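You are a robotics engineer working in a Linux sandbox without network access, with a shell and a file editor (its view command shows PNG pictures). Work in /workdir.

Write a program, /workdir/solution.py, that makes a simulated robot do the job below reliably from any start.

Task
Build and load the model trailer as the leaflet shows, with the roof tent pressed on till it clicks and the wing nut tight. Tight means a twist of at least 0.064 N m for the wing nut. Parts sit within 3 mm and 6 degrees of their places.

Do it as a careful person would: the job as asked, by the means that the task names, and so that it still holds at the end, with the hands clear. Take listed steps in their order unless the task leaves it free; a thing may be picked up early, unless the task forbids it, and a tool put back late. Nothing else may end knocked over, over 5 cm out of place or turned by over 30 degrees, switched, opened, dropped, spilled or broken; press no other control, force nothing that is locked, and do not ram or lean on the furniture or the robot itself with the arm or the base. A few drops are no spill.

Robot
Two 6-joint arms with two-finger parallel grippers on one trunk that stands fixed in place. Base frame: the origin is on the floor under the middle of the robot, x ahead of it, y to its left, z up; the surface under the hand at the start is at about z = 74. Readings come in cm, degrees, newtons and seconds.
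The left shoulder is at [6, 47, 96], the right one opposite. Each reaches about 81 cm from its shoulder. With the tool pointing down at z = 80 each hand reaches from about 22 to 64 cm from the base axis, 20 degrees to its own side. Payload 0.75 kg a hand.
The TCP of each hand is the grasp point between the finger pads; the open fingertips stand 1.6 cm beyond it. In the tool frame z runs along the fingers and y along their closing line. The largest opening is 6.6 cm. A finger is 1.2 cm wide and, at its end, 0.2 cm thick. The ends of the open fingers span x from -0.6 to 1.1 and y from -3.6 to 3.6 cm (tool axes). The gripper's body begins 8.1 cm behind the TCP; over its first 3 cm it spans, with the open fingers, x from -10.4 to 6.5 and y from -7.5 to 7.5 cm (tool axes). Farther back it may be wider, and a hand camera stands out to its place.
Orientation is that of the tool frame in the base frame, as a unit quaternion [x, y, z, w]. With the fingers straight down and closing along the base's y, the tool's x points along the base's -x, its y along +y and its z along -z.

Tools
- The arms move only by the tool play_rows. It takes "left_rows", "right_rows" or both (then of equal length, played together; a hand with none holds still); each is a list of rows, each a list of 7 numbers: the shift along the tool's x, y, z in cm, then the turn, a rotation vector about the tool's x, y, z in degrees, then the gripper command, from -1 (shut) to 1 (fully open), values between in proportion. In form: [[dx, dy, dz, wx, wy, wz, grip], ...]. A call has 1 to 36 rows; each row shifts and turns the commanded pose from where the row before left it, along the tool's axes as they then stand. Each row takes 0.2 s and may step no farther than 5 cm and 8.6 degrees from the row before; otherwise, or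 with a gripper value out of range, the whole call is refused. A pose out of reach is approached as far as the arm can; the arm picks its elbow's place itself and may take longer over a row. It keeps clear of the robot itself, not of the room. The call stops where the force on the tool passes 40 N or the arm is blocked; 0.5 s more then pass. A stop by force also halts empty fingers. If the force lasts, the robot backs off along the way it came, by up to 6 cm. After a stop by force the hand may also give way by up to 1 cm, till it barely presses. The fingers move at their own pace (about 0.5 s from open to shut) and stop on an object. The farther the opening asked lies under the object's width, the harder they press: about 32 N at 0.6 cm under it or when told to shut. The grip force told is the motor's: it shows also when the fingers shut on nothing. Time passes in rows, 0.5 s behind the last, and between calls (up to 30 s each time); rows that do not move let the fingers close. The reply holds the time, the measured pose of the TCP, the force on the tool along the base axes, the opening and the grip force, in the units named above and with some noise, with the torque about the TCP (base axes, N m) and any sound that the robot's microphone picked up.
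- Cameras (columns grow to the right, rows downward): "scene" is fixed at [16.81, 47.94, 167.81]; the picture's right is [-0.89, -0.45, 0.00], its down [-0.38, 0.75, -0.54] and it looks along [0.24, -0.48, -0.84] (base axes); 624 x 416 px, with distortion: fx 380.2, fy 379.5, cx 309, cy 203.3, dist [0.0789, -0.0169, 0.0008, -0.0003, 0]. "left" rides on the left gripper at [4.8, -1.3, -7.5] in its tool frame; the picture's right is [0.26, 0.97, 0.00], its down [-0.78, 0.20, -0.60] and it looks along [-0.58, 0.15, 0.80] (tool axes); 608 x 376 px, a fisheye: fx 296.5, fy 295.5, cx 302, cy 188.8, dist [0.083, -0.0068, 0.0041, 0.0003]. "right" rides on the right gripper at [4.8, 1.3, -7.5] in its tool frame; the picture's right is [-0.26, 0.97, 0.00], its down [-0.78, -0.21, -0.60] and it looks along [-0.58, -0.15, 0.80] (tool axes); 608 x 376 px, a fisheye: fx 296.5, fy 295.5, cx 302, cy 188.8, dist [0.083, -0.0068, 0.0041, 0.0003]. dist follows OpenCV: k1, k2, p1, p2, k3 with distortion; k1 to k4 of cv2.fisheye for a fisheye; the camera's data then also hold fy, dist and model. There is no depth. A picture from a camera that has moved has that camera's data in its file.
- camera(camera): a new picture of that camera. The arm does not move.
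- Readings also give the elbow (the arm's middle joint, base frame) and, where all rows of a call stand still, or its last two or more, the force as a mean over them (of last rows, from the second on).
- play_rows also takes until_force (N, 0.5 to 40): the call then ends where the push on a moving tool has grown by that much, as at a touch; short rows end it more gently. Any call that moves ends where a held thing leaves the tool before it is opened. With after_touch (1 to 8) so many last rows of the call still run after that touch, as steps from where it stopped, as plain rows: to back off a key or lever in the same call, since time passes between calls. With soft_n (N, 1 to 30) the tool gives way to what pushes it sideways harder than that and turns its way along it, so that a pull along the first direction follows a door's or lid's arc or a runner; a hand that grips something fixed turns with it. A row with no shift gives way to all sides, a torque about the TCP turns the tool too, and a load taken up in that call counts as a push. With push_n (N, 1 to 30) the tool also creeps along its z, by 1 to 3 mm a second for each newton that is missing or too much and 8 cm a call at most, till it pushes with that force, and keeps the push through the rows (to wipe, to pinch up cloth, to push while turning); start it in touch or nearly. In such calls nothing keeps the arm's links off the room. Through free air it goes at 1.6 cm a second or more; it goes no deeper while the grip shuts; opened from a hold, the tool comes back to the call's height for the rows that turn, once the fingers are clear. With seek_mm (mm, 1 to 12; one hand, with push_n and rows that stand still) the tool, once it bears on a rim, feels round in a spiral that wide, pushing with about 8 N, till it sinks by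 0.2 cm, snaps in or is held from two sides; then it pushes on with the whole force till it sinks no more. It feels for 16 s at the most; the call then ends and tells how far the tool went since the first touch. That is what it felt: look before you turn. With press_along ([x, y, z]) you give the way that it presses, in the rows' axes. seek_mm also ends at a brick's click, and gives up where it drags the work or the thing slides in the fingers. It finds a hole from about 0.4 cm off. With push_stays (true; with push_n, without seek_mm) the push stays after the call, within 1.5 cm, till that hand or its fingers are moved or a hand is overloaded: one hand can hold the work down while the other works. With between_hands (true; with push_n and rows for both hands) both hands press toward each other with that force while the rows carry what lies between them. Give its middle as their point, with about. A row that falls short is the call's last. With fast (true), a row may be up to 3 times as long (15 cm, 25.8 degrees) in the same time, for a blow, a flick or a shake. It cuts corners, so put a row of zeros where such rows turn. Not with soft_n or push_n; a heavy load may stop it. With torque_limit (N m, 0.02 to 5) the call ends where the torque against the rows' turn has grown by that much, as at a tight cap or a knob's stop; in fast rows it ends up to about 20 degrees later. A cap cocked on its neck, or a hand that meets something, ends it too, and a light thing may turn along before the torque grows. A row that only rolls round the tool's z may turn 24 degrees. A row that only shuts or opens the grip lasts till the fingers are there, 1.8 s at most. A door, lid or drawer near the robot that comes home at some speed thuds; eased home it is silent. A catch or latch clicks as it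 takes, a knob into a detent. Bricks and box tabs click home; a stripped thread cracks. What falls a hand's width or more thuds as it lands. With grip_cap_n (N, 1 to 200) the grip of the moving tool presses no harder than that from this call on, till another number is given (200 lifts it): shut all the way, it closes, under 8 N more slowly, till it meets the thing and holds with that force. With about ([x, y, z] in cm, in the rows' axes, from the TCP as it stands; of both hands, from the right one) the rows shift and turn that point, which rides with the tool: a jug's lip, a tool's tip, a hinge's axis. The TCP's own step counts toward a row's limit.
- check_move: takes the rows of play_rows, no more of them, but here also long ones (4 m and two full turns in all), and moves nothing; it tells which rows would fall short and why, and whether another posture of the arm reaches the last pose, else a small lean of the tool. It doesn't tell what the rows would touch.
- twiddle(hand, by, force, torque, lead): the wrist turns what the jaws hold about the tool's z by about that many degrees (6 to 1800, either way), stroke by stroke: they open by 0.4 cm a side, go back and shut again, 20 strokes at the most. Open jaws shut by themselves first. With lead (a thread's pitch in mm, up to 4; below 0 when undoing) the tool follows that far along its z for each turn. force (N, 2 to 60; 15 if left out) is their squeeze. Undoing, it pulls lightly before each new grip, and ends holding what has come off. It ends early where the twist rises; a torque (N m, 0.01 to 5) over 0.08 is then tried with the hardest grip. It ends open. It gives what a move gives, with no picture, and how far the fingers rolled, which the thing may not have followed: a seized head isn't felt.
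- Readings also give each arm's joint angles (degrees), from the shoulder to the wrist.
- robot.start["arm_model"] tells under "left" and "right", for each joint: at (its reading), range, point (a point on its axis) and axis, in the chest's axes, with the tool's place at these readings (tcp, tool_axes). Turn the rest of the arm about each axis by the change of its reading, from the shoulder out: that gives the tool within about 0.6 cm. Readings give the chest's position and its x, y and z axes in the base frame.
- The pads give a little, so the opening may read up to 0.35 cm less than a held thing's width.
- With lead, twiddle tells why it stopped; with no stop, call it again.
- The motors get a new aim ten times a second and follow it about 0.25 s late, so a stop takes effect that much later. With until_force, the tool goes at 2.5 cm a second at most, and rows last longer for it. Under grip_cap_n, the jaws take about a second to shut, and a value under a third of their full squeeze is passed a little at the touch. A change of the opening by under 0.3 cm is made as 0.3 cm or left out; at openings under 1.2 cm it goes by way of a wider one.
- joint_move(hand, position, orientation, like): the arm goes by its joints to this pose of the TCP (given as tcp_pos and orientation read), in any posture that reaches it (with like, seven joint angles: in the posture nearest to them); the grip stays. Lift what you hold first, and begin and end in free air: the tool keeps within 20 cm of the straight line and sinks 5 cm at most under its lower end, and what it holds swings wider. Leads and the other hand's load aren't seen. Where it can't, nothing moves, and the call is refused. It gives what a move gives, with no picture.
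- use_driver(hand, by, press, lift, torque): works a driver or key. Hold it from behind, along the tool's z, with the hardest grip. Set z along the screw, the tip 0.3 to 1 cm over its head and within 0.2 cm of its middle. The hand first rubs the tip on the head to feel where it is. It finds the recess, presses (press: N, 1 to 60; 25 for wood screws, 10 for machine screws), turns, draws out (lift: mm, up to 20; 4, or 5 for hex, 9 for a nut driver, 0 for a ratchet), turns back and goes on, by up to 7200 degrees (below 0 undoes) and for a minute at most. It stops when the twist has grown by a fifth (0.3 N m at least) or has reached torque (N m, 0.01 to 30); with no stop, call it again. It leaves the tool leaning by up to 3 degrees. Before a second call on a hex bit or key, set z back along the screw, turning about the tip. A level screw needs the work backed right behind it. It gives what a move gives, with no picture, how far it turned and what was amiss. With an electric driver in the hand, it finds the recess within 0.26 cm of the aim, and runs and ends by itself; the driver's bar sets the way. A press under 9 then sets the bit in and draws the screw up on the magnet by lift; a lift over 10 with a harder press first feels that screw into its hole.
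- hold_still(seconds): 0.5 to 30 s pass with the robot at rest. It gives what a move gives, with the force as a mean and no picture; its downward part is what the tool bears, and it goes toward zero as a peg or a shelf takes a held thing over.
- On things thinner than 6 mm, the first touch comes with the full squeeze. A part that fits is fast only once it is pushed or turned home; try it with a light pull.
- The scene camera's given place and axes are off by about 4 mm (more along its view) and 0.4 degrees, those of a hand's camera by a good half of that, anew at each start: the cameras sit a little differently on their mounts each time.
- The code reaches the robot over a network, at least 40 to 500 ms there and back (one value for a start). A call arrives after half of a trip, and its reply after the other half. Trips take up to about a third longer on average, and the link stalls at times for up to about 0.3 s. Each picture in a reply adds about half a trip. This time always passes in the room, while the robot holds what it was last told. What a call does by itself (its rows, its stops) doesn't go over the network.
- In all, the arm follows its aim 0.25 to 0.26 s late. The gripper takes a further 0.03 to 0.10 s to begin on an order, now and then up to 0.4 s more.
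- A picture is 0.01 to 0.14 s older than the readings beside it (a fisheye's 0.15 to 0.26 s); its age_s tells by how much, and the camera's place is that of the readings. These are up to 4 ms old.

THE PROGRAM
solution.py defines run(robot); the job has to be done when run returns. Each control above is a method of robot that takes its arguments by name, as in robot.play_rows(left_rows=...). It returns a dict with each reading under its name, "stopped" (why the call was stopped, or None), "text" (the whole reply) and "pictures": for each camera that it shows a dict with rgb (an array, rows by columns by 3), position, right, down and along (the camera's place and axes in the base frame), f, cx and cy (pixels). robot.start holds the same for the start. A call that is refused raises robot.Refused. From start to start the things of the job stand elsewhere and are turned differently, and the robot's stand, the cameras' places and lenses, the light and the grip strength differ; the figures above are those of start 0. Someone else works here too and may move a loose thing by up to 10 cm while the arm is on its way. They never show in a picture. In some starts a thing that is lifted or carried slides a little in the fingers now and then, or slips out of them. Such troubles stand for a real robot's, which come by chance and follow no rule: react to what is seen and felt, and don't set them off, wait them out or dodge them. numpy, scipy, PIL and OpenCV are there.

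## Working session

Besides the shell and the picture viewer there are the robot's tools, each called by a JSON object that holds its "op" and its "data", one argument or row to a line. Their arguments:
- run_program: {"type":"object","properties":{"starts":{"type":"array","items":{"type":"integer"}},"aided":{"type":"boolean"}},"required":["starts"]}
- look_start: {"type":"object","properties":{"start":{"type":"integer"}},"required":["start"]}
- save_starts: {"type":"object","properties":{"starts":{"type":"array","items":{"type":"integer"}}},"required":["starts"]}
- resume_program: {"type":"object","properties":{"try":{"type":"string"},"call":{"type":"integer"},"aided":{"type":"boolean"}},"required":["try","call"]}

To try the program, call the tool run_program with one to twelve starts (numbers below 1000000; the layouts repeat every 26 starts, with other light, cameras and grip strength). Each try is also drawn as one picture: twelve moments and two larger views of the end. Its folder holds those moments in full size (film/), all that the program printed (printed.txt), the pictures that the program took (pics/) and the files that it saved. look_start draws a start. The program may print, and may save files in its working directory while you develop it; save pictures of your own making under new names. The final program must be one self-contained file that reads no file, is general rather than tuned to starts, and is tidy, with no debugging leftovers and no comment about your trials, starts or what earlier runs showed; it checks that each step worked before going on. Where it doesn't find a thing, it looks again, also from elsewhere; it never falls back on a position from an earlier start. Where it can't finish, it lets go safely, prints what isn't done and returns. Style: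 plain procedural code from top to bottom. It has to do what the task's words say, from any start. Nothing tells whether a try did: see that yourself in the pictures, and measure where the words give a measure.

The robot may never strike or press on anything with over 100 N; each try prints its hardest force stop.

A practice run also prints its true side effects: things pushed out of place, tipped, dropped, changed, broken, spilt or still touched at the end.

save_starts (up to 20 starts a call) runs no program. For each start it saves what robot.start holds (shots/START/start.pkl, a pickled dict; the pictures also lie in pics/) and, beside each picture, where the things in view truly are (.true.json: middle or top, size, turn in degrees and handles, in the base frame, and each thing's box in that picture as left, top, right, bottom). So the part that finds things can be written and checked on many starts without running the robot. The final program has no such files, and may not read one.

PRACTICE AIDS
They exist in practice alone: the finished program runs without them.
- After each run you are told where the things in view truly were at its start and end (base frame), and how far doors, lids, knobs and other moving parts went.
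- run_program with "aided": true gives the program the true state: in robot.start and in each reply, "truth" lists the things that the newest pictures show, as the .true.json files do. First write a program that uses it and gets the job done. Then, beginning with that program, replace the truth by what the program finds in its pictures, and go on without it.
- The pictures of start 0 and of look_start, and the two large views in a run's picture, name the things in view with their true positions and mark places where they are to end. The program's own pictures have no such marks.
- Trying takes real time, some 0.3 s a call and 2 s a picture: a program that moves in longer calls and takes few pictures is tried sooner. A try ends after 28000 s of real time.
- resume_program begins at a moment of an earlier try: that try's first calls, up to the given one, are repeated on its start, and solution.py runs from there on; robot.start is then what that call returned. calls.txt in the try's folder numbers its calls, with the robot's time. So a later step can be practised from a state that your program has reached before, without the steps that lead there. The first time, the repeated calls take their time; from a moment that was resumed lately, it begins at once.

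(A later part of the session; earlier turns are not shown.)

{"op": "run_program", "data": {
  "starts": [0],
  "aided": true
}}

```text
start 0: the program ran to its end; ended at 12 s after 14 calls; force stops 0; side effects: none; picture: runs/004_start0/film.png
truly, at the start (base frame, cm): model water tank middle [66.6, 27.2, 75.9], turned -46.0 degrees; model cool box middle [57.0, 22.7, 76.6], turned -90.0 degrees; model tool chest middle [57.0, 15.4, 76.4], turned -90.0 degrees; model gas bottle middle [34.8, 15.7, 77.1], turned -174.0 degrees; model fuel can middle [49.0, 30.7, 77.1], turned -90.0 degrees; model mudguard middle [48.5, 36.8, 75.1], turned -179.0 degrees; long side panel middle [33.5, 4.2, 77.0], turned -90.0 degrees; short end panel middle [38.0, -34.3, 77.0], turned -90.0 degrees; rack hoop middle [47.8, -32.3, 79.8], turned -90.0 degrees; model fuel can middle [49.0, 23.9, 77.1], turned -90.0 degrees; model mudguard middle [31.0, 33.2, 75.6], turned -7.0 degrees; long side panel middle [33.5, -16.8, 77.0], turned -90.0 degrees; short end panel middle [33.0, -34.3, 77.0], turned -90.0 degrees; rack hoop middle [43.0, -32.3, 79.8], turned -90.0 degrees; roof rack middle [56.5, -35.8, 77.6], turned -90.0 degrees; trailer spare wheel middle [40.5, 17.7, 76.1], turned -90.0 degrees
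truly, at the end (base frame, cm): model water tank middle [66.6, 27.2, 75.9], turned -46.0 degrees; model cool box middle [57.0, 22.7, 76.6], turned -90.0 degrees; model tool chest middle [57.0, 15.4, 76.4], turned -90.0 degrees; model gas bottle middle [34.8, 15.7, 77.1], turned -174.0 degrees; model fuel can middle [49.0, 30.7, 77.1], turned -90.0 degrees; model mudguard middle [48.5, 36.8, 75.1], turned -179.0 degrees; long side panel middle [33.5, 4.2, 77.0], turned -90.0 degrees; short end panel middle [38.0, -34.3, 77.0], turned -90.0 degrees; rack hoop middle [47.8, -32.3, 79.8], turned -90.0 degrees; model fuel can middle [49.0, 23.9, 77.1], turned -90.0 degrees; model mudguard middle [31.0, 33.2, 75.6], turned -7.0 degrees; long side panel middle [33.5, -16.8, 77.0], turned -90.0 degrees; short end panel middle [33.0, -34.3, 77.0], turned -90.0 degrees; rack hoop middle [43.0, -32.3, 79.8], turned -90.0 degrees; roof rack middle [56.5, -35.8, 77.6], turned -90.0 degrees; trailer spare wheel middle [40.5, 17.7, 76.1], turned -90.0 degrees
_force', 'right_torque', 'right_gripper_width', 'right_grip_force', 'right_joint angles', 'right_elbow', 'chest position', 'chest axes', 'truth', 'pictures', 'arm_model'])
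left [ 30.  35. 100.] err [ 0.07 -0.29  0.01] [-0.1  0.5  0.2] None [4.8, -2.1, 2.1] [26.8, -15.3, 0.0, 117.8, 0.3, 77.8, 26.9] [] sim t 1.9 real 1.1
time: 1.9
left_tcp_pos: [30.07, 34.71, 100.01]
left_orientation: [-0.002, 1.0, -0.001, -0.004]
left_wrist_force: [4.8, -2.1, 2.1]
left_torque: [0.15, 0.12, -0.01]
left_gripper_width: 6.6
left_grip_force: 0.0
left_joint angles: [26.8, -15.3, 0.0, 117.8, 0.3, 77.8, 26.9]
left_elbow: [4.09, 47.99, 126.49]
right_tcp_pos: [33.42, -11.06, 100.11]
right_orientation: [-0.003, 1.0, -0.006, -0.005]
right_wrist_force: [-1.3, -1.6, -0.8]
right_torque: [0.04, -0.05, 0.05]
right_gripper_width: 6.6
right_grip_force: 0.0
right_joint angles: [52.6, 19.5, 0.0, 74.8, 0.0, 86.7, 52.3]
right_elbow: [15.49, -34.6, 122.29]
left joints allow a turn about the tool's z of: [200.0, -140.0]
chest position: [-0.0, 0.01, 96.01]
chest axes: [[1.0, 0.0, 0.0], [0.0, 1.0, 0.0], [0.0, 0.0, 1.0]]
right [50. -8. 98.] err [-0.32 -0.28  0.  ] [ 0.2  0.7 -0.3] None [-6.4, -6.7, -2.4] [46.2, 39.3, 0.0, 48.0, -13.9, 79.4, 47.5] [] sim t 3.6 real 0.9
cam dict_keys(['stopped', 'text', 'taken', 'truth', 'pictures']) 1.0396203994750977
right [58. -2. 98.] err [-4.73 -3.56 -0.73] [-0.5  6.7  0.1] None [-3.7, -3.7, 1.0] [46.6, 58.2, 0.0, 14.6, -17.0, 91.1, 43.6] [] sim t 5.0 real 0.7
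cam dict_keys(['stopped', 'text', 'taken', 'truth', 'pictures']) 1.0893707275390625
right [ 58. -12.  98.] err [-4.14 -3.36 -0.72] [-0.4  6.5 -0.5] None [8.8, 7.6, 0.6] [38.6, 32.5, 0.0, 62.2, -16.0, 67.6, 42.7] [] sim t 6.8 real 1.0
cam dict_keys(['stopped', 'text', 'taken', 'truth', 'pictures']) 1.0204107761383057
right [58. -2. 92.] err [-5.23 -3.26  0.33] [0.1 6.2 0.5] None [-8.8, -8.4, -1.0] [47.1, 50.2, 0.0, 39.8, -17.7, 73.8, 49.2] [] sim t 8.3 real 1.0
cam dict_keys(['stopped', 'text', 'taken', 'truth', 'pictures']) 0.9630796909332275
right [ 58. -12.  92.] err [-4.87 -3.36 -1.12] [-0.6  6.8 -0.3] None [7.8, 7.1, -1.5] [39.1, 34.1, 0.0, 71.9, -17.8, 57.4, 46.7] [] sim t 9.8 real 0.7
cam dict_keys(['stopped', 'text', 'taken', 'truth', 'pictures']) 0.9773359298706055
right [45. -8. 95.] err [-4.66 -3.55  0.42] [-0.9  6.   0.1] None [-0.1, -0.4, -4.0] [44.5, 32.6, 0.0, 62.6, 3.6, 89.7, 44.1] [] sim t 11.6 real 1.0
cam dict_keys(['stopped', 'text', 'taken', 'truth', 'pictures']) 1.1540021896362305
taken
```

```bash
cd /workdir; ls runs/004_start0 runs/004_start0/*; head -c 1500 runs/004_start0/printed.txt; cat runs/004_start0/calls.txt | cut -c1-200; python3 -c "
import cv2, numpy as np,glob
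fs=sorted(glob.glob('runs/004_start0/pics/*right.png'))
print(fs)
ims=[cv2.resize(cv2.imread(f)[::-1,::-1],None,fx=1.5,fy=1.5,interpolation=cv2.INTER_CUBIC) for f in fs[-6:]]
cv2.imwrite('v/a.png',np.vstack([np.hstack(ims[i*2:i*2+2]) for i in range(3)]))
"
```

```text
runs/004_start0/calls.txt
runs/004_start0/film.png
runs/004_start0/printed.txt
runs/004_start0/solution.py

runs/004_start0:
calls.txt
film
film.png
pics
printed.txt
solution.py

runs/004_start0/film:
00_0s.png
01_0s.png
02_5s.png
03_5s.png
04_5s.png
05_12s.png
06_12s.png
07_12s.png
08_12s.png
09_12s.png
10_12s.png
11_12s.png

runs/004_start0/pics:
000_left.json
000_left.png
000_right.json
000_right.png
000_scene.json
000_scene.png
003_right.json
003_right.png
006_right.json
006_right.png
008_right.json
008_right.png
010_right.json
010_right.png
012_right.json
012_right.png
015_right.json
015_right.png
016_scene.json
016_scene.png
/workdir/runs/004_start0 3.13.15 (main, Aug  5 2026, 12:25:43) [GCC 15.3.0] 2 ['Refused', 'start']
dict_keys(['stopped', 'text', 'time', 'left_tcp_pos', 'left_orientation', 'left_wrist_force', 'left_torque', 'left_gripper_width', 'left_grip_force', 'left_joint angles', 'left_elbow', 'right_tcp_pos', 'right_orientation', 'right_wrist_force', 'right_torque', 'right_gripper_width', 'right_grip_force', 'right_joint angles', 'right_elbow', 'chest position', 'chest axes', 'truth', 'pictures', 'arm_model'])
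left [ 30.  35. 100.] err [ 0.07 -0.29  0.01] [-0.1  0.5  0.2] None [4.8, -2.1, 2.1] [26.8, -15.3, 0.0, 117.8, 0.3, 77.8, 26.9] [] sim t 1.9 real 1.1
time: 1.9
left_tcp_pos: [30.07, 34.71, 100.01]
left_orientation: [-0.002, 1.0, -0.001, -0.004]
left_wrist_force: [4.8, -2.1, 2.1]
left_torque: [0.15, 0.12, -0.01]
left_gripper_width: 6.6
left_grip_force: 0.0
left_joint angles: [26.8, -15.3, 0.0, 117.8, 0.3, 77.8, 26.9]
left_elbow: [4.09, 47.99, 126.49]
right_tcp_pos: [33.42, -11.06, 100.11]
right_orientation: [-0.003, 1.0, -0.006, -0.005]
right_wrist_force: [-1.3, -1.6, -0.8]
right_torque: [0.04, -0.05, 0.05]
right_gripper_width: 6.6
right_grip_force: 0.0
right_joint angles: [52.6, 19.5, 0.0, 74.8, 0.0, 86.7, 52.3]
right_elbow: [15.49, -34.6, 122.29]
left joints allow a turn about the tool's z of: [200.0, -140.0]
chest position: [-0.0, 0.01, 96.01]
chest axes: [[1.0, 0.0, 0.0], [0.0, 1.0, 0.0], [0.0, 0.0, 1.0]]
right [50. -8. 98.] err [-0.32 -0.28  0.  ] [ 0.2  0.7 -0.3] None [-6.4,1 1.9 s play_rows
2 3.6 s play_rows
3 3.7 s camera
4 5.0 s play_rows
5 5.2 s camera
6 6.8 s play_rows
7 6.9 s camera
8 8.3 s play_rows
9 8.4 s camera
10 9.8 s play_rows
11 10.0 s camera
12 11.6 s play_rows
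13 11.7 s camera
14 12.0 s camera
['runs/004_start0/pics/000_right.png', 'runs/004_start0/pics/003_right.png', 'runs/004_start0/pics/006_right.png', 'runs/004_start0/pics/008_right.png', 'runs/004_start0/pics/010_right.png', 'runs/004_start0/pics/012_right.png', 'runs/004_start0/pics/015_right.png']
```

View /workdir/v/a.png

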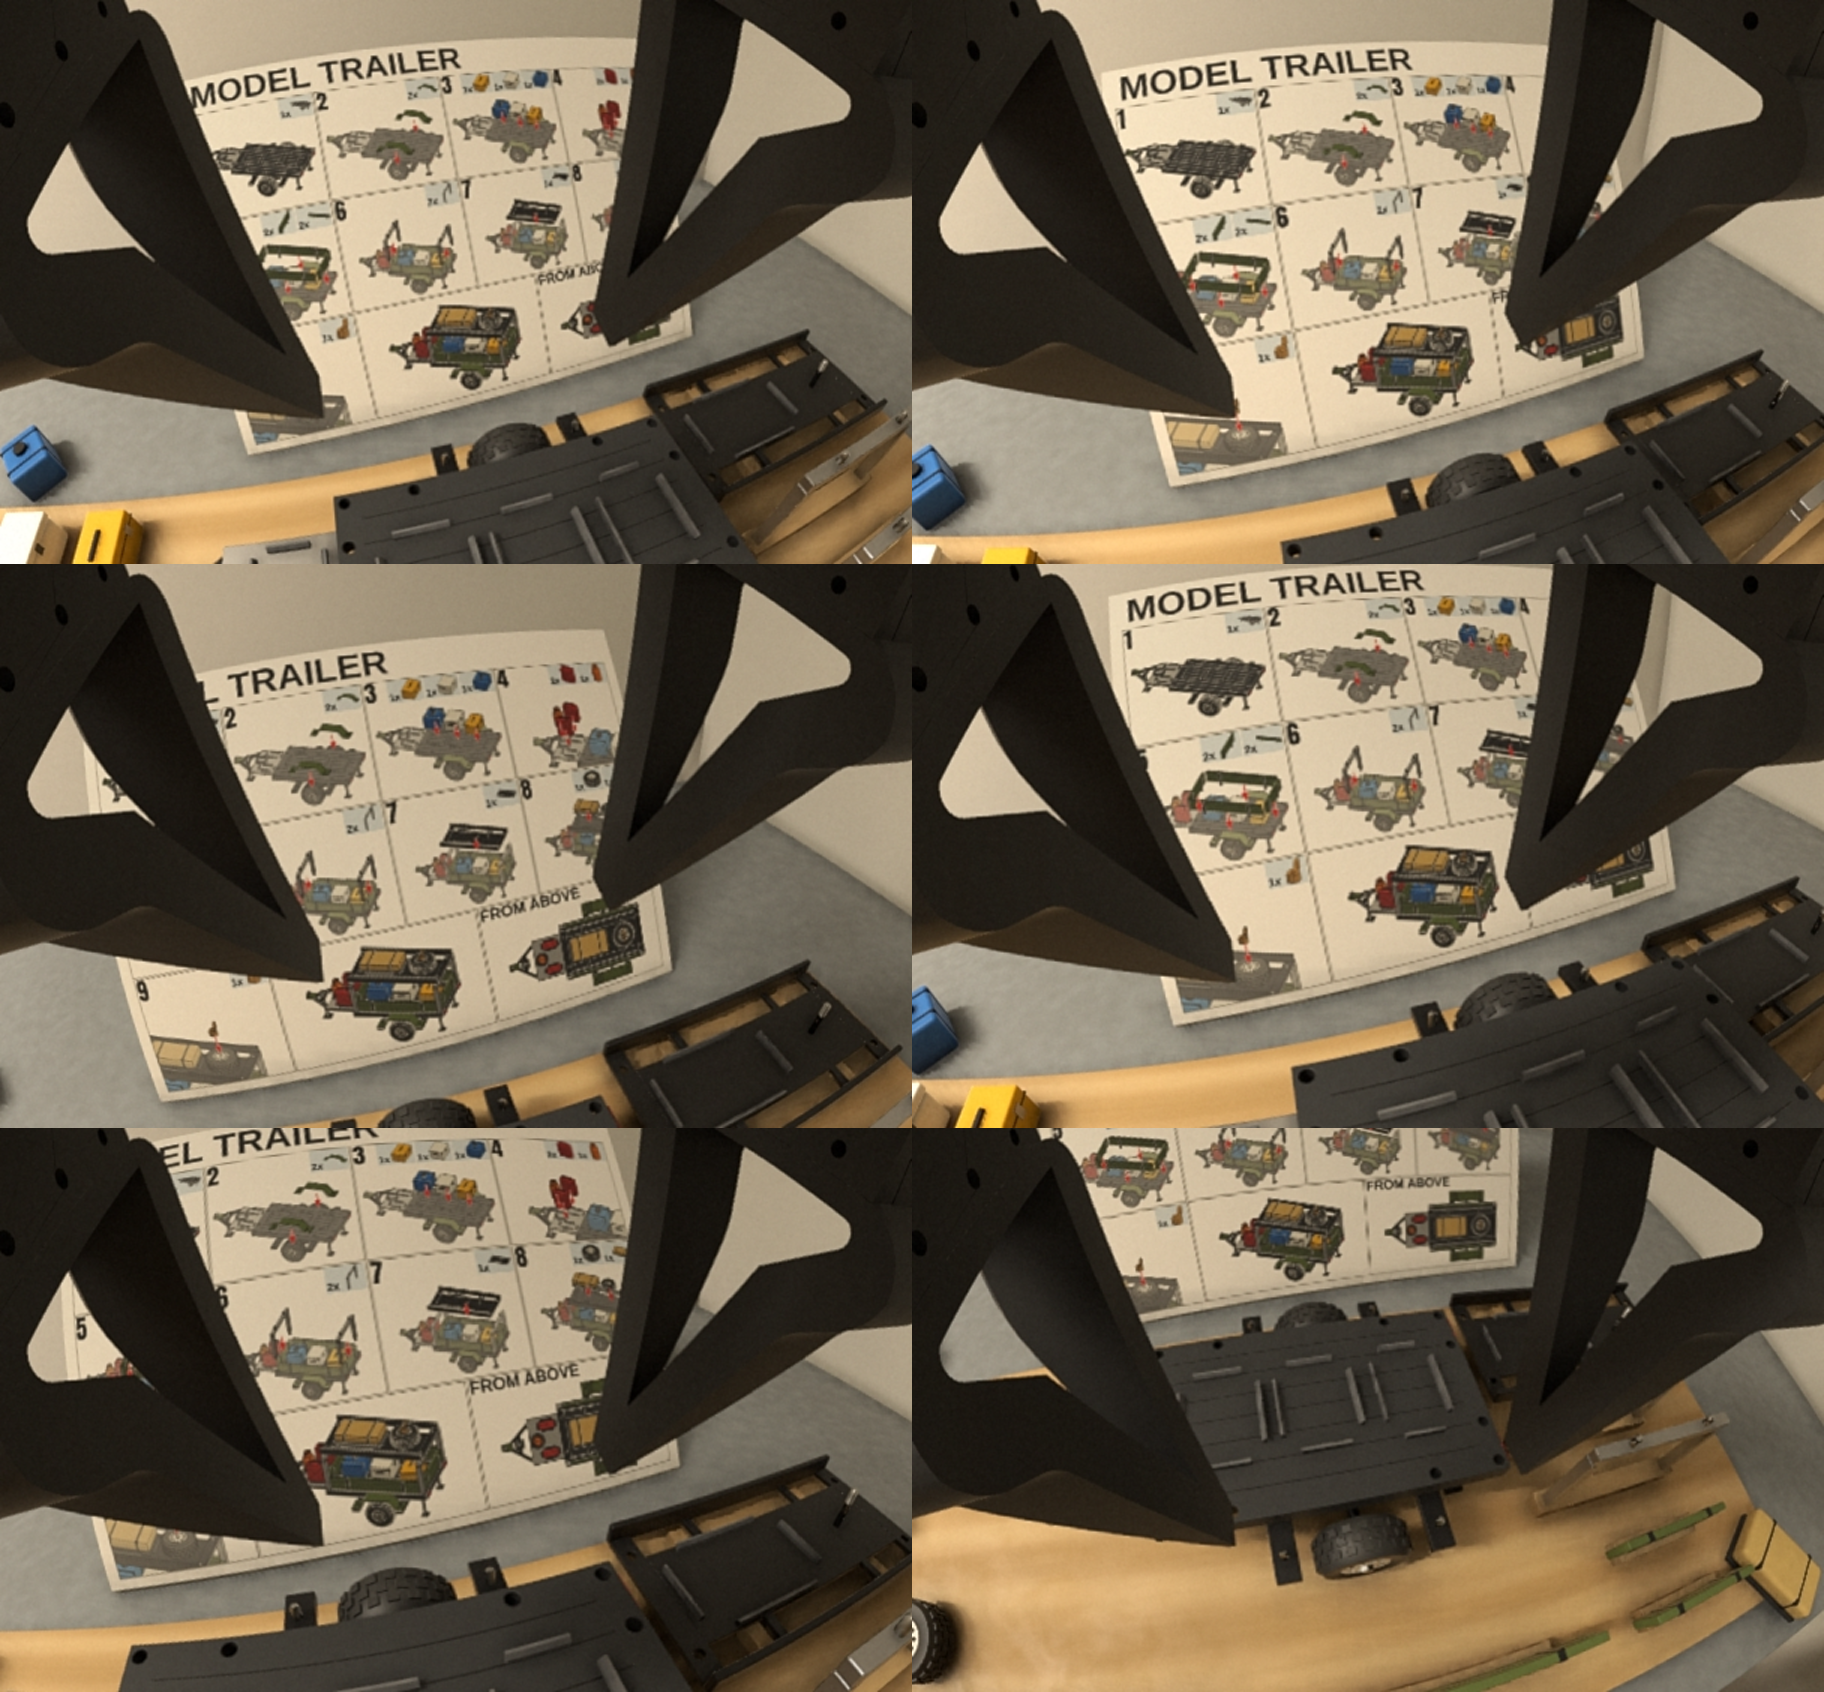

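View /workdir/runs/004_start0/film.png

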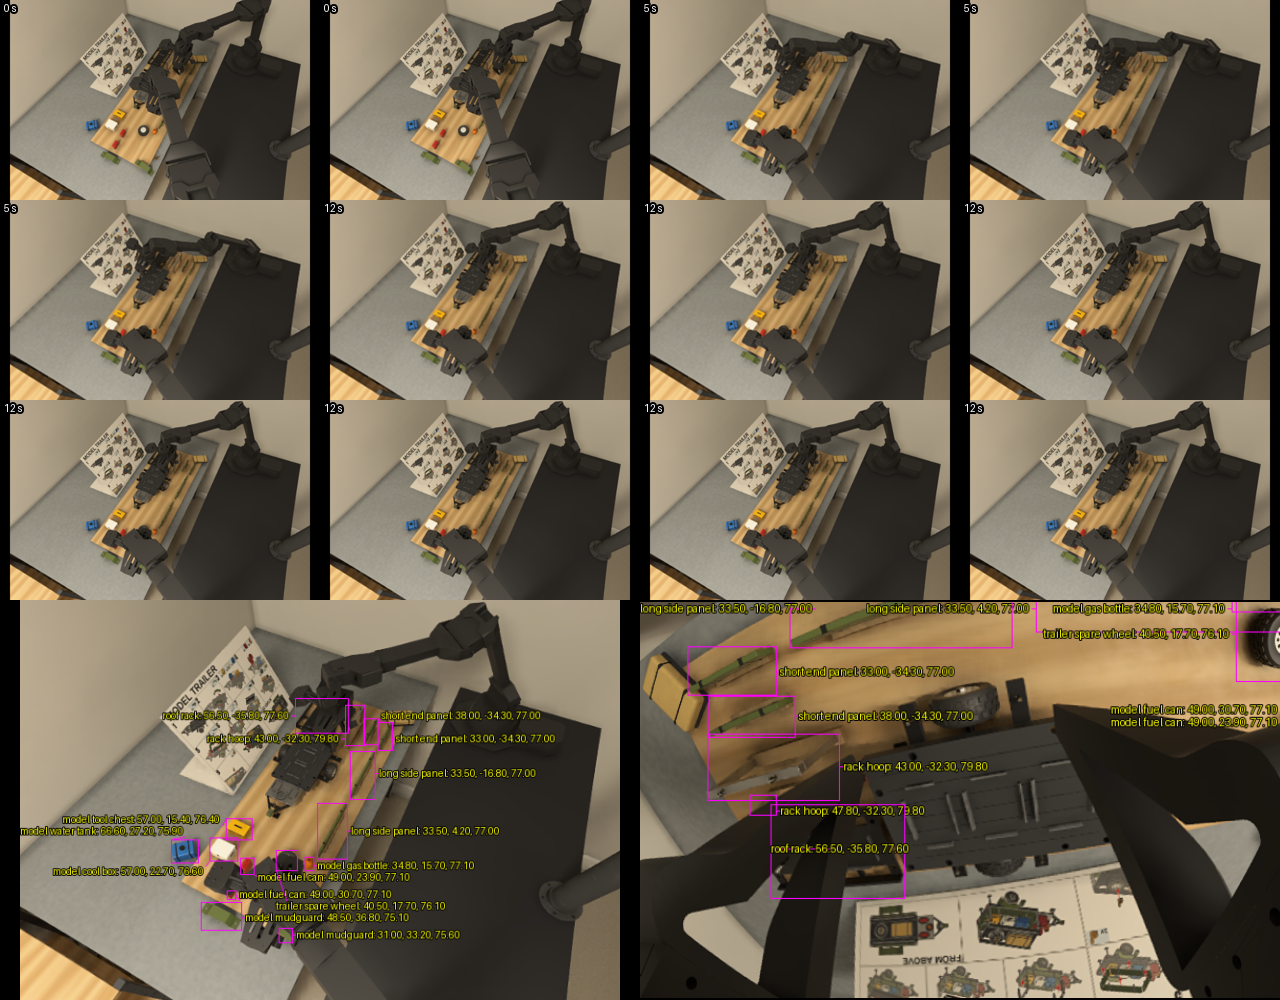

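```bash
mkdir -p /workdir/dev; cd /workdir/dev; cat > kin.py <<'E'
import numpy as np
from scipy.spatial.transform import Rotation as Ro
SH={'left':np.array([6,47,96.]),'right':np.array([6,-47,96.])}
SG={'left':-1,'right':1}
L1=np.hypot(30,6); OFF=np.arctan2(6,30); L2=30.; L3=20.
def rx(a): c,s=np.cos(a),np.sin(a); return np.array([[1,0,0],[0,c,-s],[0,s,c]])
def ry(a): c,s=np.cos(a),np.sin(a); return np.array([[c,0,s],[0,1,0],[-s,0,c]])
def rz(a): c,s=np.cos(a),np.sin(a); return np.array([[c,-s,0],[s,c,0],[0,0,1]])
def T(R=np.eye(3),p=(0,0,0)):
    M=np.eye(4);M[:3,:3]=R;M[:3,3]=p;return M
def inv(M): return T(M[:3,:3].T,-M[:3,:3].T@M[:3,3])
def fk(h,q):
    s=SG[h];q=np.radians(q)
    A=rz(s*q[0]); e=SH[h]+A@ry(q[1]+OFF)@[0,0,L1]
    B=A@ry(q[1]+q[2]); w=e+B@[0,0,L2]
    R=B@rz(s*q[3])@ry(q[4])@rz(s*q[5])
    return T(R,w+R@[0,0,L3])
def ik(h,M):
    s=SG[h];w=M[:3,3]-L3*M[:3,2]-SH[h]
    az=np.arctan2(w[1],w[0]);r=np.hypot(w[0],w[1]);d=np.linalg.norm(w)
    c=(d*d-L1*L1-L2*L2)/(2*L1*L2)
    if abs(c)>1: return None
    b=np.arccos(c)
    u=np.arctan2(r,w[2])-np.arctan2(L2*np.sin(b),L1+L2*np.cos(b))
    q1=u-OFF;q2=b+OFF
    W=(rz(az)@ry(q1+q2)).T@M[:3,:3]
    q4=np.arccos(np.clip(W[2,2],-1,1));q3=np.arctan2(W[1,2],W[0,2]);q5=np.arctan2(W[2,1],-W[2,0])
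    return np.degrees([s*az,q1,q2,s*q3,q4,s*q5])
def q6(r,h): return np.delete(r[h+'_joint angles'],2)
def pose(r,h): return T(Ro.from_quat(r[h+'_orientation']).as_matrix(),r[h+'_tcp_pos'])
DOWN=np.diag([-1.,1,-1])
if __name__=='__main__':
    import pickle
    for s in range(0,26,5):
        d=pickle.load(open(f'../shots/{s}/start.pkl','rb'))
        for h in SH:
            m=d['arm_model'][h];q=np.delete(m['at'],2);M=fk(h,q);P=pose(d,h)
            print(s,h,(M[:3,3]-P[:3,3]).round(2),np.degrees(Ro.from_matrix(M[:3,:3]@P[:3,:3].T).as_rotvec()).round(2),(ik(h,P)-q).round(2))
            c=d['pictures'][h] if 'pictures' in d else d[h]
            C=T(np.array([c['right'],c['down'],c['along']]).T,c['position'])
            X=inv(P)@C
            print('     cam',X[:3,3].round(2),X[:3,2].round(3),X[:3,0].round(3),c['f'],c['fy'],c['cx'],c['cy'],c['dist'],c['rgb'].shape)
E
python3 kin.py
```

```text
0 left [ 0.03 -0.03 -0.02] [ 0.05  0.11 -0.08] [ 0.03 -0.17  0.2  -0.05 -0.14  0.12]
     cam [ 4.71 -1.21 -7.42] [-0.576  0.153  0.803] [ 0.256  0.967 -0.001] 296.5 295.5 302.0 188.8 [ 0.083  -0.0068  0.0041  0.0003] (376, 608, 3)
0 right [ 0.02  0.03 -0.05] [-0.04  0.05  0.  ] [ 0.   -0.12  0.1  -0.01 -0.03  0.01]
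     cam [ 4.77  1.32 -7.48] [-0.577 -0.154  0.802] [-0.256  0.967  0.002] 296.5 295.5 302.0 188.8 [ 0.083  -0.0068  0.0041  0.0003] (376, 608, 3)
5 left [ 0.03 -0.01 -0.05] [0.07 0.1  0.01] [ 0.02 -0.15  0.12 -0.01 -0.09  0.02]
     cam [ 4.8  -1.24 -7.41] [-0.576  0.155  0.803] [ 0.257  0.966 -0.003] 296.5 295.5 302.0 188.8 [ 0.083  -0.0068  0.0041  0.0003] (376, 608, 3)
5 right [-0.01  0.03 -0.04] [ 0.04  0.04 -0.  ] [-0.02 -0.03 -0.03 -0.06  0.07 -0.02]
     cam [ 4.84  1.25 -7.48] [-0.577 -0.152  0.803] [-0.257  0.966 -0.002] 296.5 295.5 302.0 188.8 [ 0.083  -0.0068  0.0041  0.0003] (376, 608, 3)
10 left [ 0.03 -0.06 -0.03] [-0.01  0.04 -0.04] [-0.   -0.13  0.11 -0.04  0.    0.03]
     cam [ 4.82 -1.28 -7.42] [-0.578  0.152  0.802] [0.255 0.967 0.001] 296.5 295.5 302.0 188.8 [ 0.083  -0.0068  0.0041  0.0003] (376, 608, 3)
10 right [-0.    0.03 -0.03] [-0.    0.1   0.03] [ 0.02 -0.11  0.13 -0.08 -0.08  0.04]
     cam [ 4.81  1.24 -7.51] [-0.577 -0.153  0.802] [-0.257  0.966 -0.   ] 296.5 295.5 302.0 188.8 [ 0.083  -0.0068  0.0041  0.0003] (376, 608, 3)
15 left [ 0.03 -0.02 -0.02] [ 0.04  0.09 -0.05] [ 0.02 -0.13  0.12 -0.03 -0.08  0.07]
     cam [ 4.84 -1.28 -7.39] [-0.576  0.154  0.803] [ 0.256  0.967 -0.001] 296.5 295.5 302.0 188.8 [ 0.083  -0.0068  0.0041  0.0003] (376, 608, 3)
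15 right [ 0.01  0.03 -0.04] [-0.05  0.08 -0.02] [ 0.02 -0.12  0.09 -0.04 -0.06 -0.01]
     cam [ 4.8   1.23 -7.47] [-0.576 -0.154  0.803] [-0.257  0.966  0.001] 296.5 295.5 302.0 188.8 [ 0.083  -0.0068  0.0041  0.0003] (376, 608, 3)
20 left [ 0.02 -0.04 -0.03] [-0.03  0.1   0.01] [ 0.04 -0.09  0.07 -0.1   0.    0.02]
     cam [ 4.73 -1.29 -7.44] [-0.576  0.153  0.803] [ 0.257  0.966 -0.   ] 296.5 295.5 302.0 188.8 [ 0.083  -0.0068  0.0041  0.0003] (376, 608, 3)
20 right [ 0.03  0.04 -0.03] [ 0.01  0.11 -0.03] [ 0.05 -0.13  0.14 -0.1  -0.05  0.01]
     cam [ 4.72  1.27 -7.51] [-0.575 -0.153  0.803] [-0.257  0.966 -0.001] 296.5 295.5 302.0 188.8 [ 0.083  -0.0068  0.0041  0.0003] (376, 608, 3)
25 left [ 0.05 -0.05 -0.04] [ 0.03  0.07 -0.1 ] [-0.04 -0.19  0.18  0.   -0.07  0.06]
     cam [ 4.79 -1.26 -7.39] [-0.576  0.154  0.803] [ 0.256  0.967 -0.001] 296.5 295.5 302.0 188.8 [ 0.083  -0.0068  0.0041  0.0003] (376, 608, 3)
25 right [ 0.01  0.01 -0.05] [-0.07  0.05 -0.01] [ 0.01 -0.1   0.08 -0.   -0.06 -0.01]
     cam [ 4.83  1.27 -7.46] [-0.577 -0.153  0.802] [-0.256  0.967  0.   ] 296.5 295.5 302.0 188.8 [ 0.083  -0.0068  0.0041  0.0003] (376, 608, 3)
```

```bash
cd /workdir/dev; cat > drv.py <<'E'
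import pickle, time, numpy as np
from kin import *
class Log:
    """wraps the robot and keeps every call and reply"""
    def __init__(s,robot):
        s.r=robot; s.start=robot.start; s.Refused=robot.Refused; s.n=0
        s.f=open('log.pkl','wb'); pickle.dump(('start',{},robot.start),s.f); s.f.flush()
    def __getattr__(s,name):
        def call(**k):
            try: r=getattr(s.r,name)(**k)
            except s.r.Refused as e:
                pickle.dump((name,k,{'refused':str(e)}),s.f); s.f.flush(); raise
            s.n+=1
            pickle.dump((name,k,r),s.f); s.f.flush(); return r
        return call
def load(path):
    out=[]
    with open(path,'rb') as f:
        while True:
            try: out.append(pickle.load(f))
            except EOFError: return out
def row(A,B,g):
    D=inv(A)@B
    return [float(x) for x in D[:3,3]]+[float(x) for x in np.degrees(Ro.from_matrix(D[:3,:3]).as_rotvec())]+[float(g)]
def lerp(A,B,t):
    return T(A[:3,:3]@Ro.from_rotvec(t*Ro.from_matrix(A[:3,:3].T@B[:3,:3]).as_rotvec()).as_matrix(),A[:3,3]*(1-t)+B[:3,3]*t)
def gap(A,B):
    return np.linalg.norm(A[:3,3]-B[:3,3]),np.degrees(Ro.from_matrix(A[:3,:3].T@B[:3,:3]).magnitude())
def line(A,B,step=4.5,ang=8):
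    d,a=gap(A,B);n=int(max(1,np.ceil(d/step),np.ceil(a/ang)))
    return [lerp(A,B,(i+1)/n) for i in range(n)]
def jline(h,A,B,step=4.5,ang=8):
    qa,qb=ik(h,A),ik(h,B);n=1
    while True:
        P=[fk(h,qa+(qb-qa)*i/n) for i in range(n+1)]
        if all(d<=step and a<=ang for d,a in (gap(P[i],P[i+1]) for i in range(n))): return P[1:]
        n+=1
def ori(yaw,tilt=0,az=0):
    a=np.radians(az)
    return rz(a)@ry(-np.radians(tilt))@rz(-a)@rz(np.radians(yaw))@DOWN
def okq(q,m=0):
    return q is not None and -100<q[1]<67 and 22<q[2]<172 and abs(q[3])<100 and 12<q[4]<122 and abs(q[5])<170
def camT(h): 
    s=SG[h]
    r=np.array([-0.256*s,0.967,0]);a=np.array([-0.577,-0.153*s,0.802]);r/=np.linalg.norm(r);a-=r*(r@a);a/=np.linalg.norm(a)
    return T(np.array([r,np.cross(a,r),a]).T,[4.8,1.28*s,-7.47])
class Arm:
    def __init__(s,robot):
        s.robot=robot;s.r=robot.start;s.cmd={h:pose(s.r,h) for h in SH};s.g={h:1 for h in SH}
    def play(s,h,P,g=None,**k):
        if g is not None: s.g[h]=g
        for i in range(0,len(P),36):
            rows=[];A=s.cmd[h]
            for B in P[i:i+36]: rows.append(row(A,B,s.g[h]));A=B
            s.r=s.robot.play_rows(**{h+'_rows':rows},**k);s.cmd[h]=A
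            if s.r['stopped']: print('STOP',s.r['stopped']);s.cmd[h]=pose(s.r,h);break
        return s.r
    def go(s,h,M,g=None,step=4.5,**k): return s.play(h,line(s.cmd[h],M,step),g,**k)
    def jgo(s,h,M,g=None): return s.play(h,jline(h,s.cmd[h],M),g)
    def err(s,h):
        M=pose(s.r,h);C=s.cmd[h]
        return (M[:3,3]-C[:3,3]).round(2),np.degrees(Ro.from_matrix(M[:3,:3]@C[:3,:3].T).as_rotvec()).round(1)
E
cat > plan1.py <<'E'
from drv import *
rng=np.random.default_rng(1)
G=[[x,y,z] for x in(-10.4,-5,0,6.5) for y in(-7.5,0,7.5) for z in(-8.1,-11,-16)]+[[x,y,z] for x in (-1,1.2) for y in(-3.8,3.8) for z in (1.6,)]+[[x,y,-4] for x in(-2.5,2.5) for y in(-6,6)]+[[x,y,-5] for x in(3,8) for y in(-3,3)]
G=np.array(G,float)
def clear(M):
    P=G@M[:3,:3].T+M[:3,3];x,y,z=P.T
    H=np.full(len(P),79.5)
    H[(x>40)&(x<63)&(y>-25)&(y<12)]=82
    H[(x>40)&(x<51)&(y>-42)&(y<-23)]=85
    lf=(x>63)&(y>-30)&(y<15)
    H[lf]=np.maximum(H[lf],np.minimum(105,79+(x[lf]-63)*3))
    return (z-H).min()
def view(h,tgt,d,R,px=(0,-0.12)):
    C=camT(h);v=np.array([px[0],px[1],1.]);v/=np.linalg.norm(v)
    pt=C[:3,3]+C[:3,:3]@v*d
    return T(R,np.array(tgt)-R@pt)
def gen(h,targets,n):
    out=[]
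    for tgt,d0 in targets:
        c=[]
        for _ in range(3000):
            R=ori(rng.uniform(-150,150),rng.uniform(0,45),rng.uniform(0,360))
            M=view(h,tgt,d0*rng.uniform(.9,1.2),R,(rng.uniform(-.1,.1),rng.uniform(-.35,0)))
            q=ik(h,M)
            if okq(q) and clear(M)>1.5 and abs(q[5])<150 and q[2]>28 and M[0,3]>22: c.append(M)
        if not c: print('none',h,tgt);continue
        D=np.array([(M@camT(h))[:3,3]-tgt for M in c]);D/=np.linalg.norm(D,axis=1)[:,None]
        sel=[int(np.argmax(D[:,2]))]
        while len(sel)<n: sel.append(int(np.argmin((D@D[sel].T).max(1))))
        out+=[c[i] for i in sel]
    return out
def route(h,views,cur):
    res=[];views=list(views)
    while views:
        qc=ik(h,cur);i=int(np.argmin([np.abs(ik(h,v)-qc).max() for v in views]));v=views.pop(i)
        P=jline(h,cur,v)
        if min(clear(M) for M in P)<1.2:
            for up in (8,14,20):
                qa,qb=ik(h,cur).copy(),ik(h,v).copy();qa[1]-=up;qb[1]-=up
                A,B=fk(h,qa),fk(h,qb)
                P=jline(h,cur,A)+jline(h,A,B)+jline(h,B,v)
                if min(clear(M) for M in P)>=1.2:break
            else: print('skip');continue
        res.append(P);cur=v
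    return res,cur
if __name__=='__main__':
    d=pickle.load(open('../shots/0/start.pkl','rb'))
    parkL=T(ori(0),[28,40,100]);parkR=T(ori(0),[28,-40,102])
    R=gen('right',[((51,-11,80),24),((51,-17,80),14),((51,-6,80),14),((45,-13,78),14),((51,3,80),15),((56,-36,78),17),((56,-41,78),13),((45,-32,82),14),((35,-34,77),14),((33.5,-17,77),14),((31,-44,77),13)],4)
    L=gen('left',[((51,3,80),15),((51,-3,80),20),((57,15.4,77),13),((57,22.7,77),13),((66,27,76),13),((49,24,77),12),((48.5,37,75),13),((40.5,17.7,76),13),((34.8,15.7,77),12),((27,27,75),12),((33.5,4,77),14)],4)
    pr,cur=route('right',R,pose(d,'right'));pl,cur2=route('left',L,parkL)
    print(len(pr),len(pl))
    pickle.dump((parkL,parkR,pr,pl),open('plan1.pkl','wb'))
E
python3 plan1.py
cat > ../solution.py <<'E'
import sys; sys.path.insert(0,'/workdir/dev')
from drv import *
def run(robot):
    robot=Log(robot);A=Arm(robot)
    parkL,parkR,pr,pl=pickle.load(open('/workdir/dev/plan1.pkl','rb'))
    A.jgo('left',parkL)
    for h,ps in(('right',pr),('left',pl)):
        for P in ps:
            A.play(h,P+[P[-1]]);print(h,A.cmd[h][:3,3].round(1),*A.err(h),A.r[h+'_joint angles'])
            robot.camera(camera=h)
        if h=='right':
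            q=ik(h,A.cmd[h]);q[1]-=20;A.jgo(h,fk(h,q));A.jgo(h,parkR);robot.camera(camera='scene')
E
```

```text
none left (66, 27, 76)
none left (48.5, 37, 75)
none left (27, 27, 75)
44 32
```

{"op": "run_program", "data": {
  "starts": [0]
}}

```text
start 0: the program ran to its end; ended at 216 s after 156 calls; force stops 0; side effects: none; picture: runs/005_start0/film.png
truly, at the start (base frame, cm): model water tank middle [66.6, 27.2, 75.9], turned -46.0 degrees; model cool box middle [57.0, 22.7, 76.6], turned -90.0 degrees; model tool chest middle [57.0, 15.4, 76.4], turned -90.0 degrees; model gas bottle middle [34.8, 15.7, 77.1], turned -174.0 degrees; model fuel can middle [49.0, 30.7, 77.1], turned -90.0 degrees; model mudguard middle [48.5, 36.8, 75.1], turned -179.0 degrees; long side panel middle [33.5, 4.2, 77.0], turned -90.0 degrees; short end panel middle [38.0, -34.3, 77.0], turned -90.0 degrees; rack hoop middle [47.8, -32.3, 79.8], turned -90.0 degrees; model fuel can middle [49.0, 23.9, 77.1], turned -90.0 degrees; model mudguard middle [31.0, 33.2, 75.6], turned -7.0 degrees; long side panel middle [33.5, -16.8, 77.0], turned -90.0 degrees; short end panel middle [33.0, -34.3, 77.0], turned -90.0 degrees; rack hoop middle [43.0, -32.3, 79.8], turned -90.0 degrees; roof rack middle [56.5, -35.8, 77.6], turned -90.0 degrees; trailer spare wheel middle [40.5, 17.7, 76.1], turned -90.0 degrees
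truly, at the end (base frame, cm): model water tank middle [66.6, 27.2, 75.9], turned -46.0 degrees; model cool box middle [57.0, 22.7, 76.6], turned -90.0 degrees; model tool chest middle [57.0, 15.4, 76.4], turned -90.0 degrees; model gas bottle middle [34.8, 15.7, 77.1], turned -174.0 degrees; model fuel can middle [49.0, 30.7, 77.1], turned -90.0 degrees; model mudguard middle [48.5, 36.8, 75.1], turned -179.0 degrees; long side panel middle [33.5, 4.2, 77.0], turned -90.0 degrees; short end panel middle [38.0, -34.3, 77.0], turned -90.0 degrees; rack hoop middle [47.8, -32.3, 79.8], turned -90.0 degrees; model fuel can middle [49.0, 23.9, 77.1], turned -90.0 degrees; model mudguard middle [31.0, 33.2, 75.6], turned -7.0 degrees; long side panel middle [33.5, -16.8, 77.0], turned -90.0 degrees; short end panel middle [33.0, -34.3, 77.0], turned -90.0 degrees; rack hoop middle [43.0, -32.3, 79.8], turned -90.0 degrees; roof rack middle [56.5, -35.8, 77.6], turned -90.0 degrees; trailer spare wheel middle [40.5, 17.7, 76.1], turned -90.0 degrees
.3] [ 0.01 -0.23  0.35] [-0.7 -0.   0.3] [37.0, 58.5, 0.0, 40.6, -24.2, 85.9, 112.0]
left [55.9 14.4 83.8] [-0.2  -0.38  0.07] [-0.1  0.3 -0.4] [36.1, 61.6, 0.0, 31.1, -7.6, 86.1, 132.4]
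left [51.  -0.9 90.7] [ 0.02 -0.21  0.6 ] [-0.4 -0.3 -0.2] [45.6, 52.7, 0.0, 37.5, 4.7, 65.0, 139.0]
left [56.8 17.  83.5] [-0.06  0.11 -1.22] [0.3 1.3 0. ] [22.6, 48.9, 0.0, 62.9, 28.0, 59.0, 85.7]
left [57.7 24.4 83.8] [-0.56 -0.04 -1.64] [-0.2  2.3  0.5] [15.9, 48.6, 0.0, 62.5, 24.9, 67.8, 71.6]
left [29.   5.4 83.1] [ 0.07 -0.21  0.5 ] [-0.4 -0.3 -0.1] [70.0, 27.4, 0.0, 99.9, -32.1, 44.1, 76.8]
left [45.   2.4 85.9] [-0.05  0.3   0.07] [0.1 0.2 0.3] [59.1, 39.0, 0.0, 81.1, -52.6, 42.8, 92.4]
left [37.3 -3.2 83.4] [-0.17  0.14  0.15] [ 0.2 -0.1 -0. ] [69.7, 44.0, 0.0, 77.1, -53.6, 47.9, 94.7]
left [44.5  3.7 91.4] [0.04 0.05 0.35] [-0.  -0.   0.2] [46.9, 30.0, 0.0, 78.9, 5.8, 43.0, -0.7]
left [54.9 17.2 83.1] [-0.11  0.06 -0.06] [-0.3  0.6  0.1] [31.2, 38.6, 0.0, 79.3, 1.1, 40.9, -7.7]
left [48.1  7.5 86.5] [ 0.21 -0.09  0.65] [-0.4 -0.2  0.3] [43.9, 30.4, 0.0, 91.4, -6.1, 21.2, -16.8]
left [35.1 15.5 82.9] [ 0.32 -0.12  0.54] [-0.8 -0.5  0.3] [47.9, 26.7, 0.0, 97.3, -2.3, 57.4, -31.9]
left [49.6 24.8 82.8] [-0.14  0.11 -0.05] [-0.3  0.4  0.1] [26.1, 35.0, 0.0, 83.8, 2.4, 60.0, -42.2]
left [39.2 19.1 82.9] [-0.   -0.04 -0.59] [0.5 0.7 0.1] [34.8, 24.3, 0.0, 105.2, 16.3, 44.9, -65.0]
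left [33.4  8.6 83.6] [ 0.23 -0.09 -0.43] [ 0.8  0.4 -0.2] [49.6, 23.1, 0.0, 108.8, 25.5, 27.3, -71.2]
left [34.7 16.5 83. ] [-0.03  0.    0.3 ] [-0.2  0.1  0.2] [40.8, 23.4, 0.0, 104.5, 15.9, 51.5, -89.1]
left [35.6 14.7 82.9] [-0.09  0.    0.18] [0.  0.1 0.2] [47.7, 28.2, 0.0, 95.4, -0.4, 58.2, -89.1]
left [47.6 24.1 82.7] [ 0.01 -0.06  0.18] [-0.5 -0.   0.1] [28.8, 33.9, 0.0, 85.5, 0.3, 61.4, -114.4]
left [37.3  5.3 83.6] [-0.05 -0.05  0.11] [-0.  -0.  -0.1] [44.5, 46.2, 0.0, 64.5, 24.0, 77.5, -111.8]
left [50.7 10.7 86.3] [ 0.03  0.15 -0.14] [ 0.   0.4 -0.1] [25.2, 48.6, 0.0, 62.2, 46.1, 71.1, -85.0]
left [53.3  8.8 86.5] [0.2  0.12 0.02] [0.  0.4 0.3] [26.3, 65.6, 0.0, 27.1, 40.8, 88.8, -86.3]
left [57.9 24.8 83.4] [ 0.   -0.04 -0.02] [-0.4  0.3  0.1] [19.8, 51.5, 0.0, 52.0, 9.9, 76.5, -78.6]
left [58.2 17.4 83.4] [-0.24 -0.3   0.09] [-0.2  0.6  0. ] [27.3, 56.7, 0.0, 41.5, 8.0, 76.6, -84.2]
left [42.  17.7 83. ] [-0.11 -0.08 -0.83] [0.3 1.  0.3] [39.3, 41.4, 0.0, 74.3, -0.1, 78.7, -8.9]
left [49.8 22.9 83. ] [-0.17  0.09 -0.1 ] [-0.1  0.7 -0.3] [27.1, 41.7, 0.0, 71.4, 4.7, 73.5, -2.8]
```

```bash
cd /workdir/dev; cat > sheet.py <<'E'
import sys,cv2,numpy as np
from drv import load
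def pics(log):
    return [(k['camera'],r['pictures'][k['camera']]) for n,k,r in log if n=='camera']
def sheet(ims,out,cols=3,labels=None,s=1):
    o=[]
    for i,im in enumerate(ims):
        im=cv2.resize(np.ascontiguousarray(im[:,:,::-1]),(int(608*s),int(376*s)),interpolation=cv2.INTER_CUBIC)
        cv2.putText(im,str(labels[i] if labels is not None else i),(4,18),0,0.6,(0,255,255),2);o.append(im)
    while len(o)%cols:o.append(o[0]*0)
    cv2.imwrite(out,np.vstack([np.hstack(o[i:i+cols]) for i in range(0,len(o),cols)]))
def gam(im,g=0.6): return (255*(im/255.)**g).astype(np.uint8)
if __name__=='__main__':
    P=pics(load(f'../runs/{sys.argv[1]}/log.pkl'));idx=eval(sys.argv[2]);idx=[i for i in idx if i<len(P)]
    sheet([gam(P[i][1]['rgb'],.7) for i in idx],'../v/a.png',int(sys.argv[3]),idx,float(sys.argv[4]) if len(sys.argv)>4 else 1)
E
python3 sheet.py 005_start0 "range(44)" 6 0.5; cp ../v/a.png ../v/b.png;  python3 sheet.py 005_start0 "range(44,80)" 6 0.5
```

```text
(no output)
```

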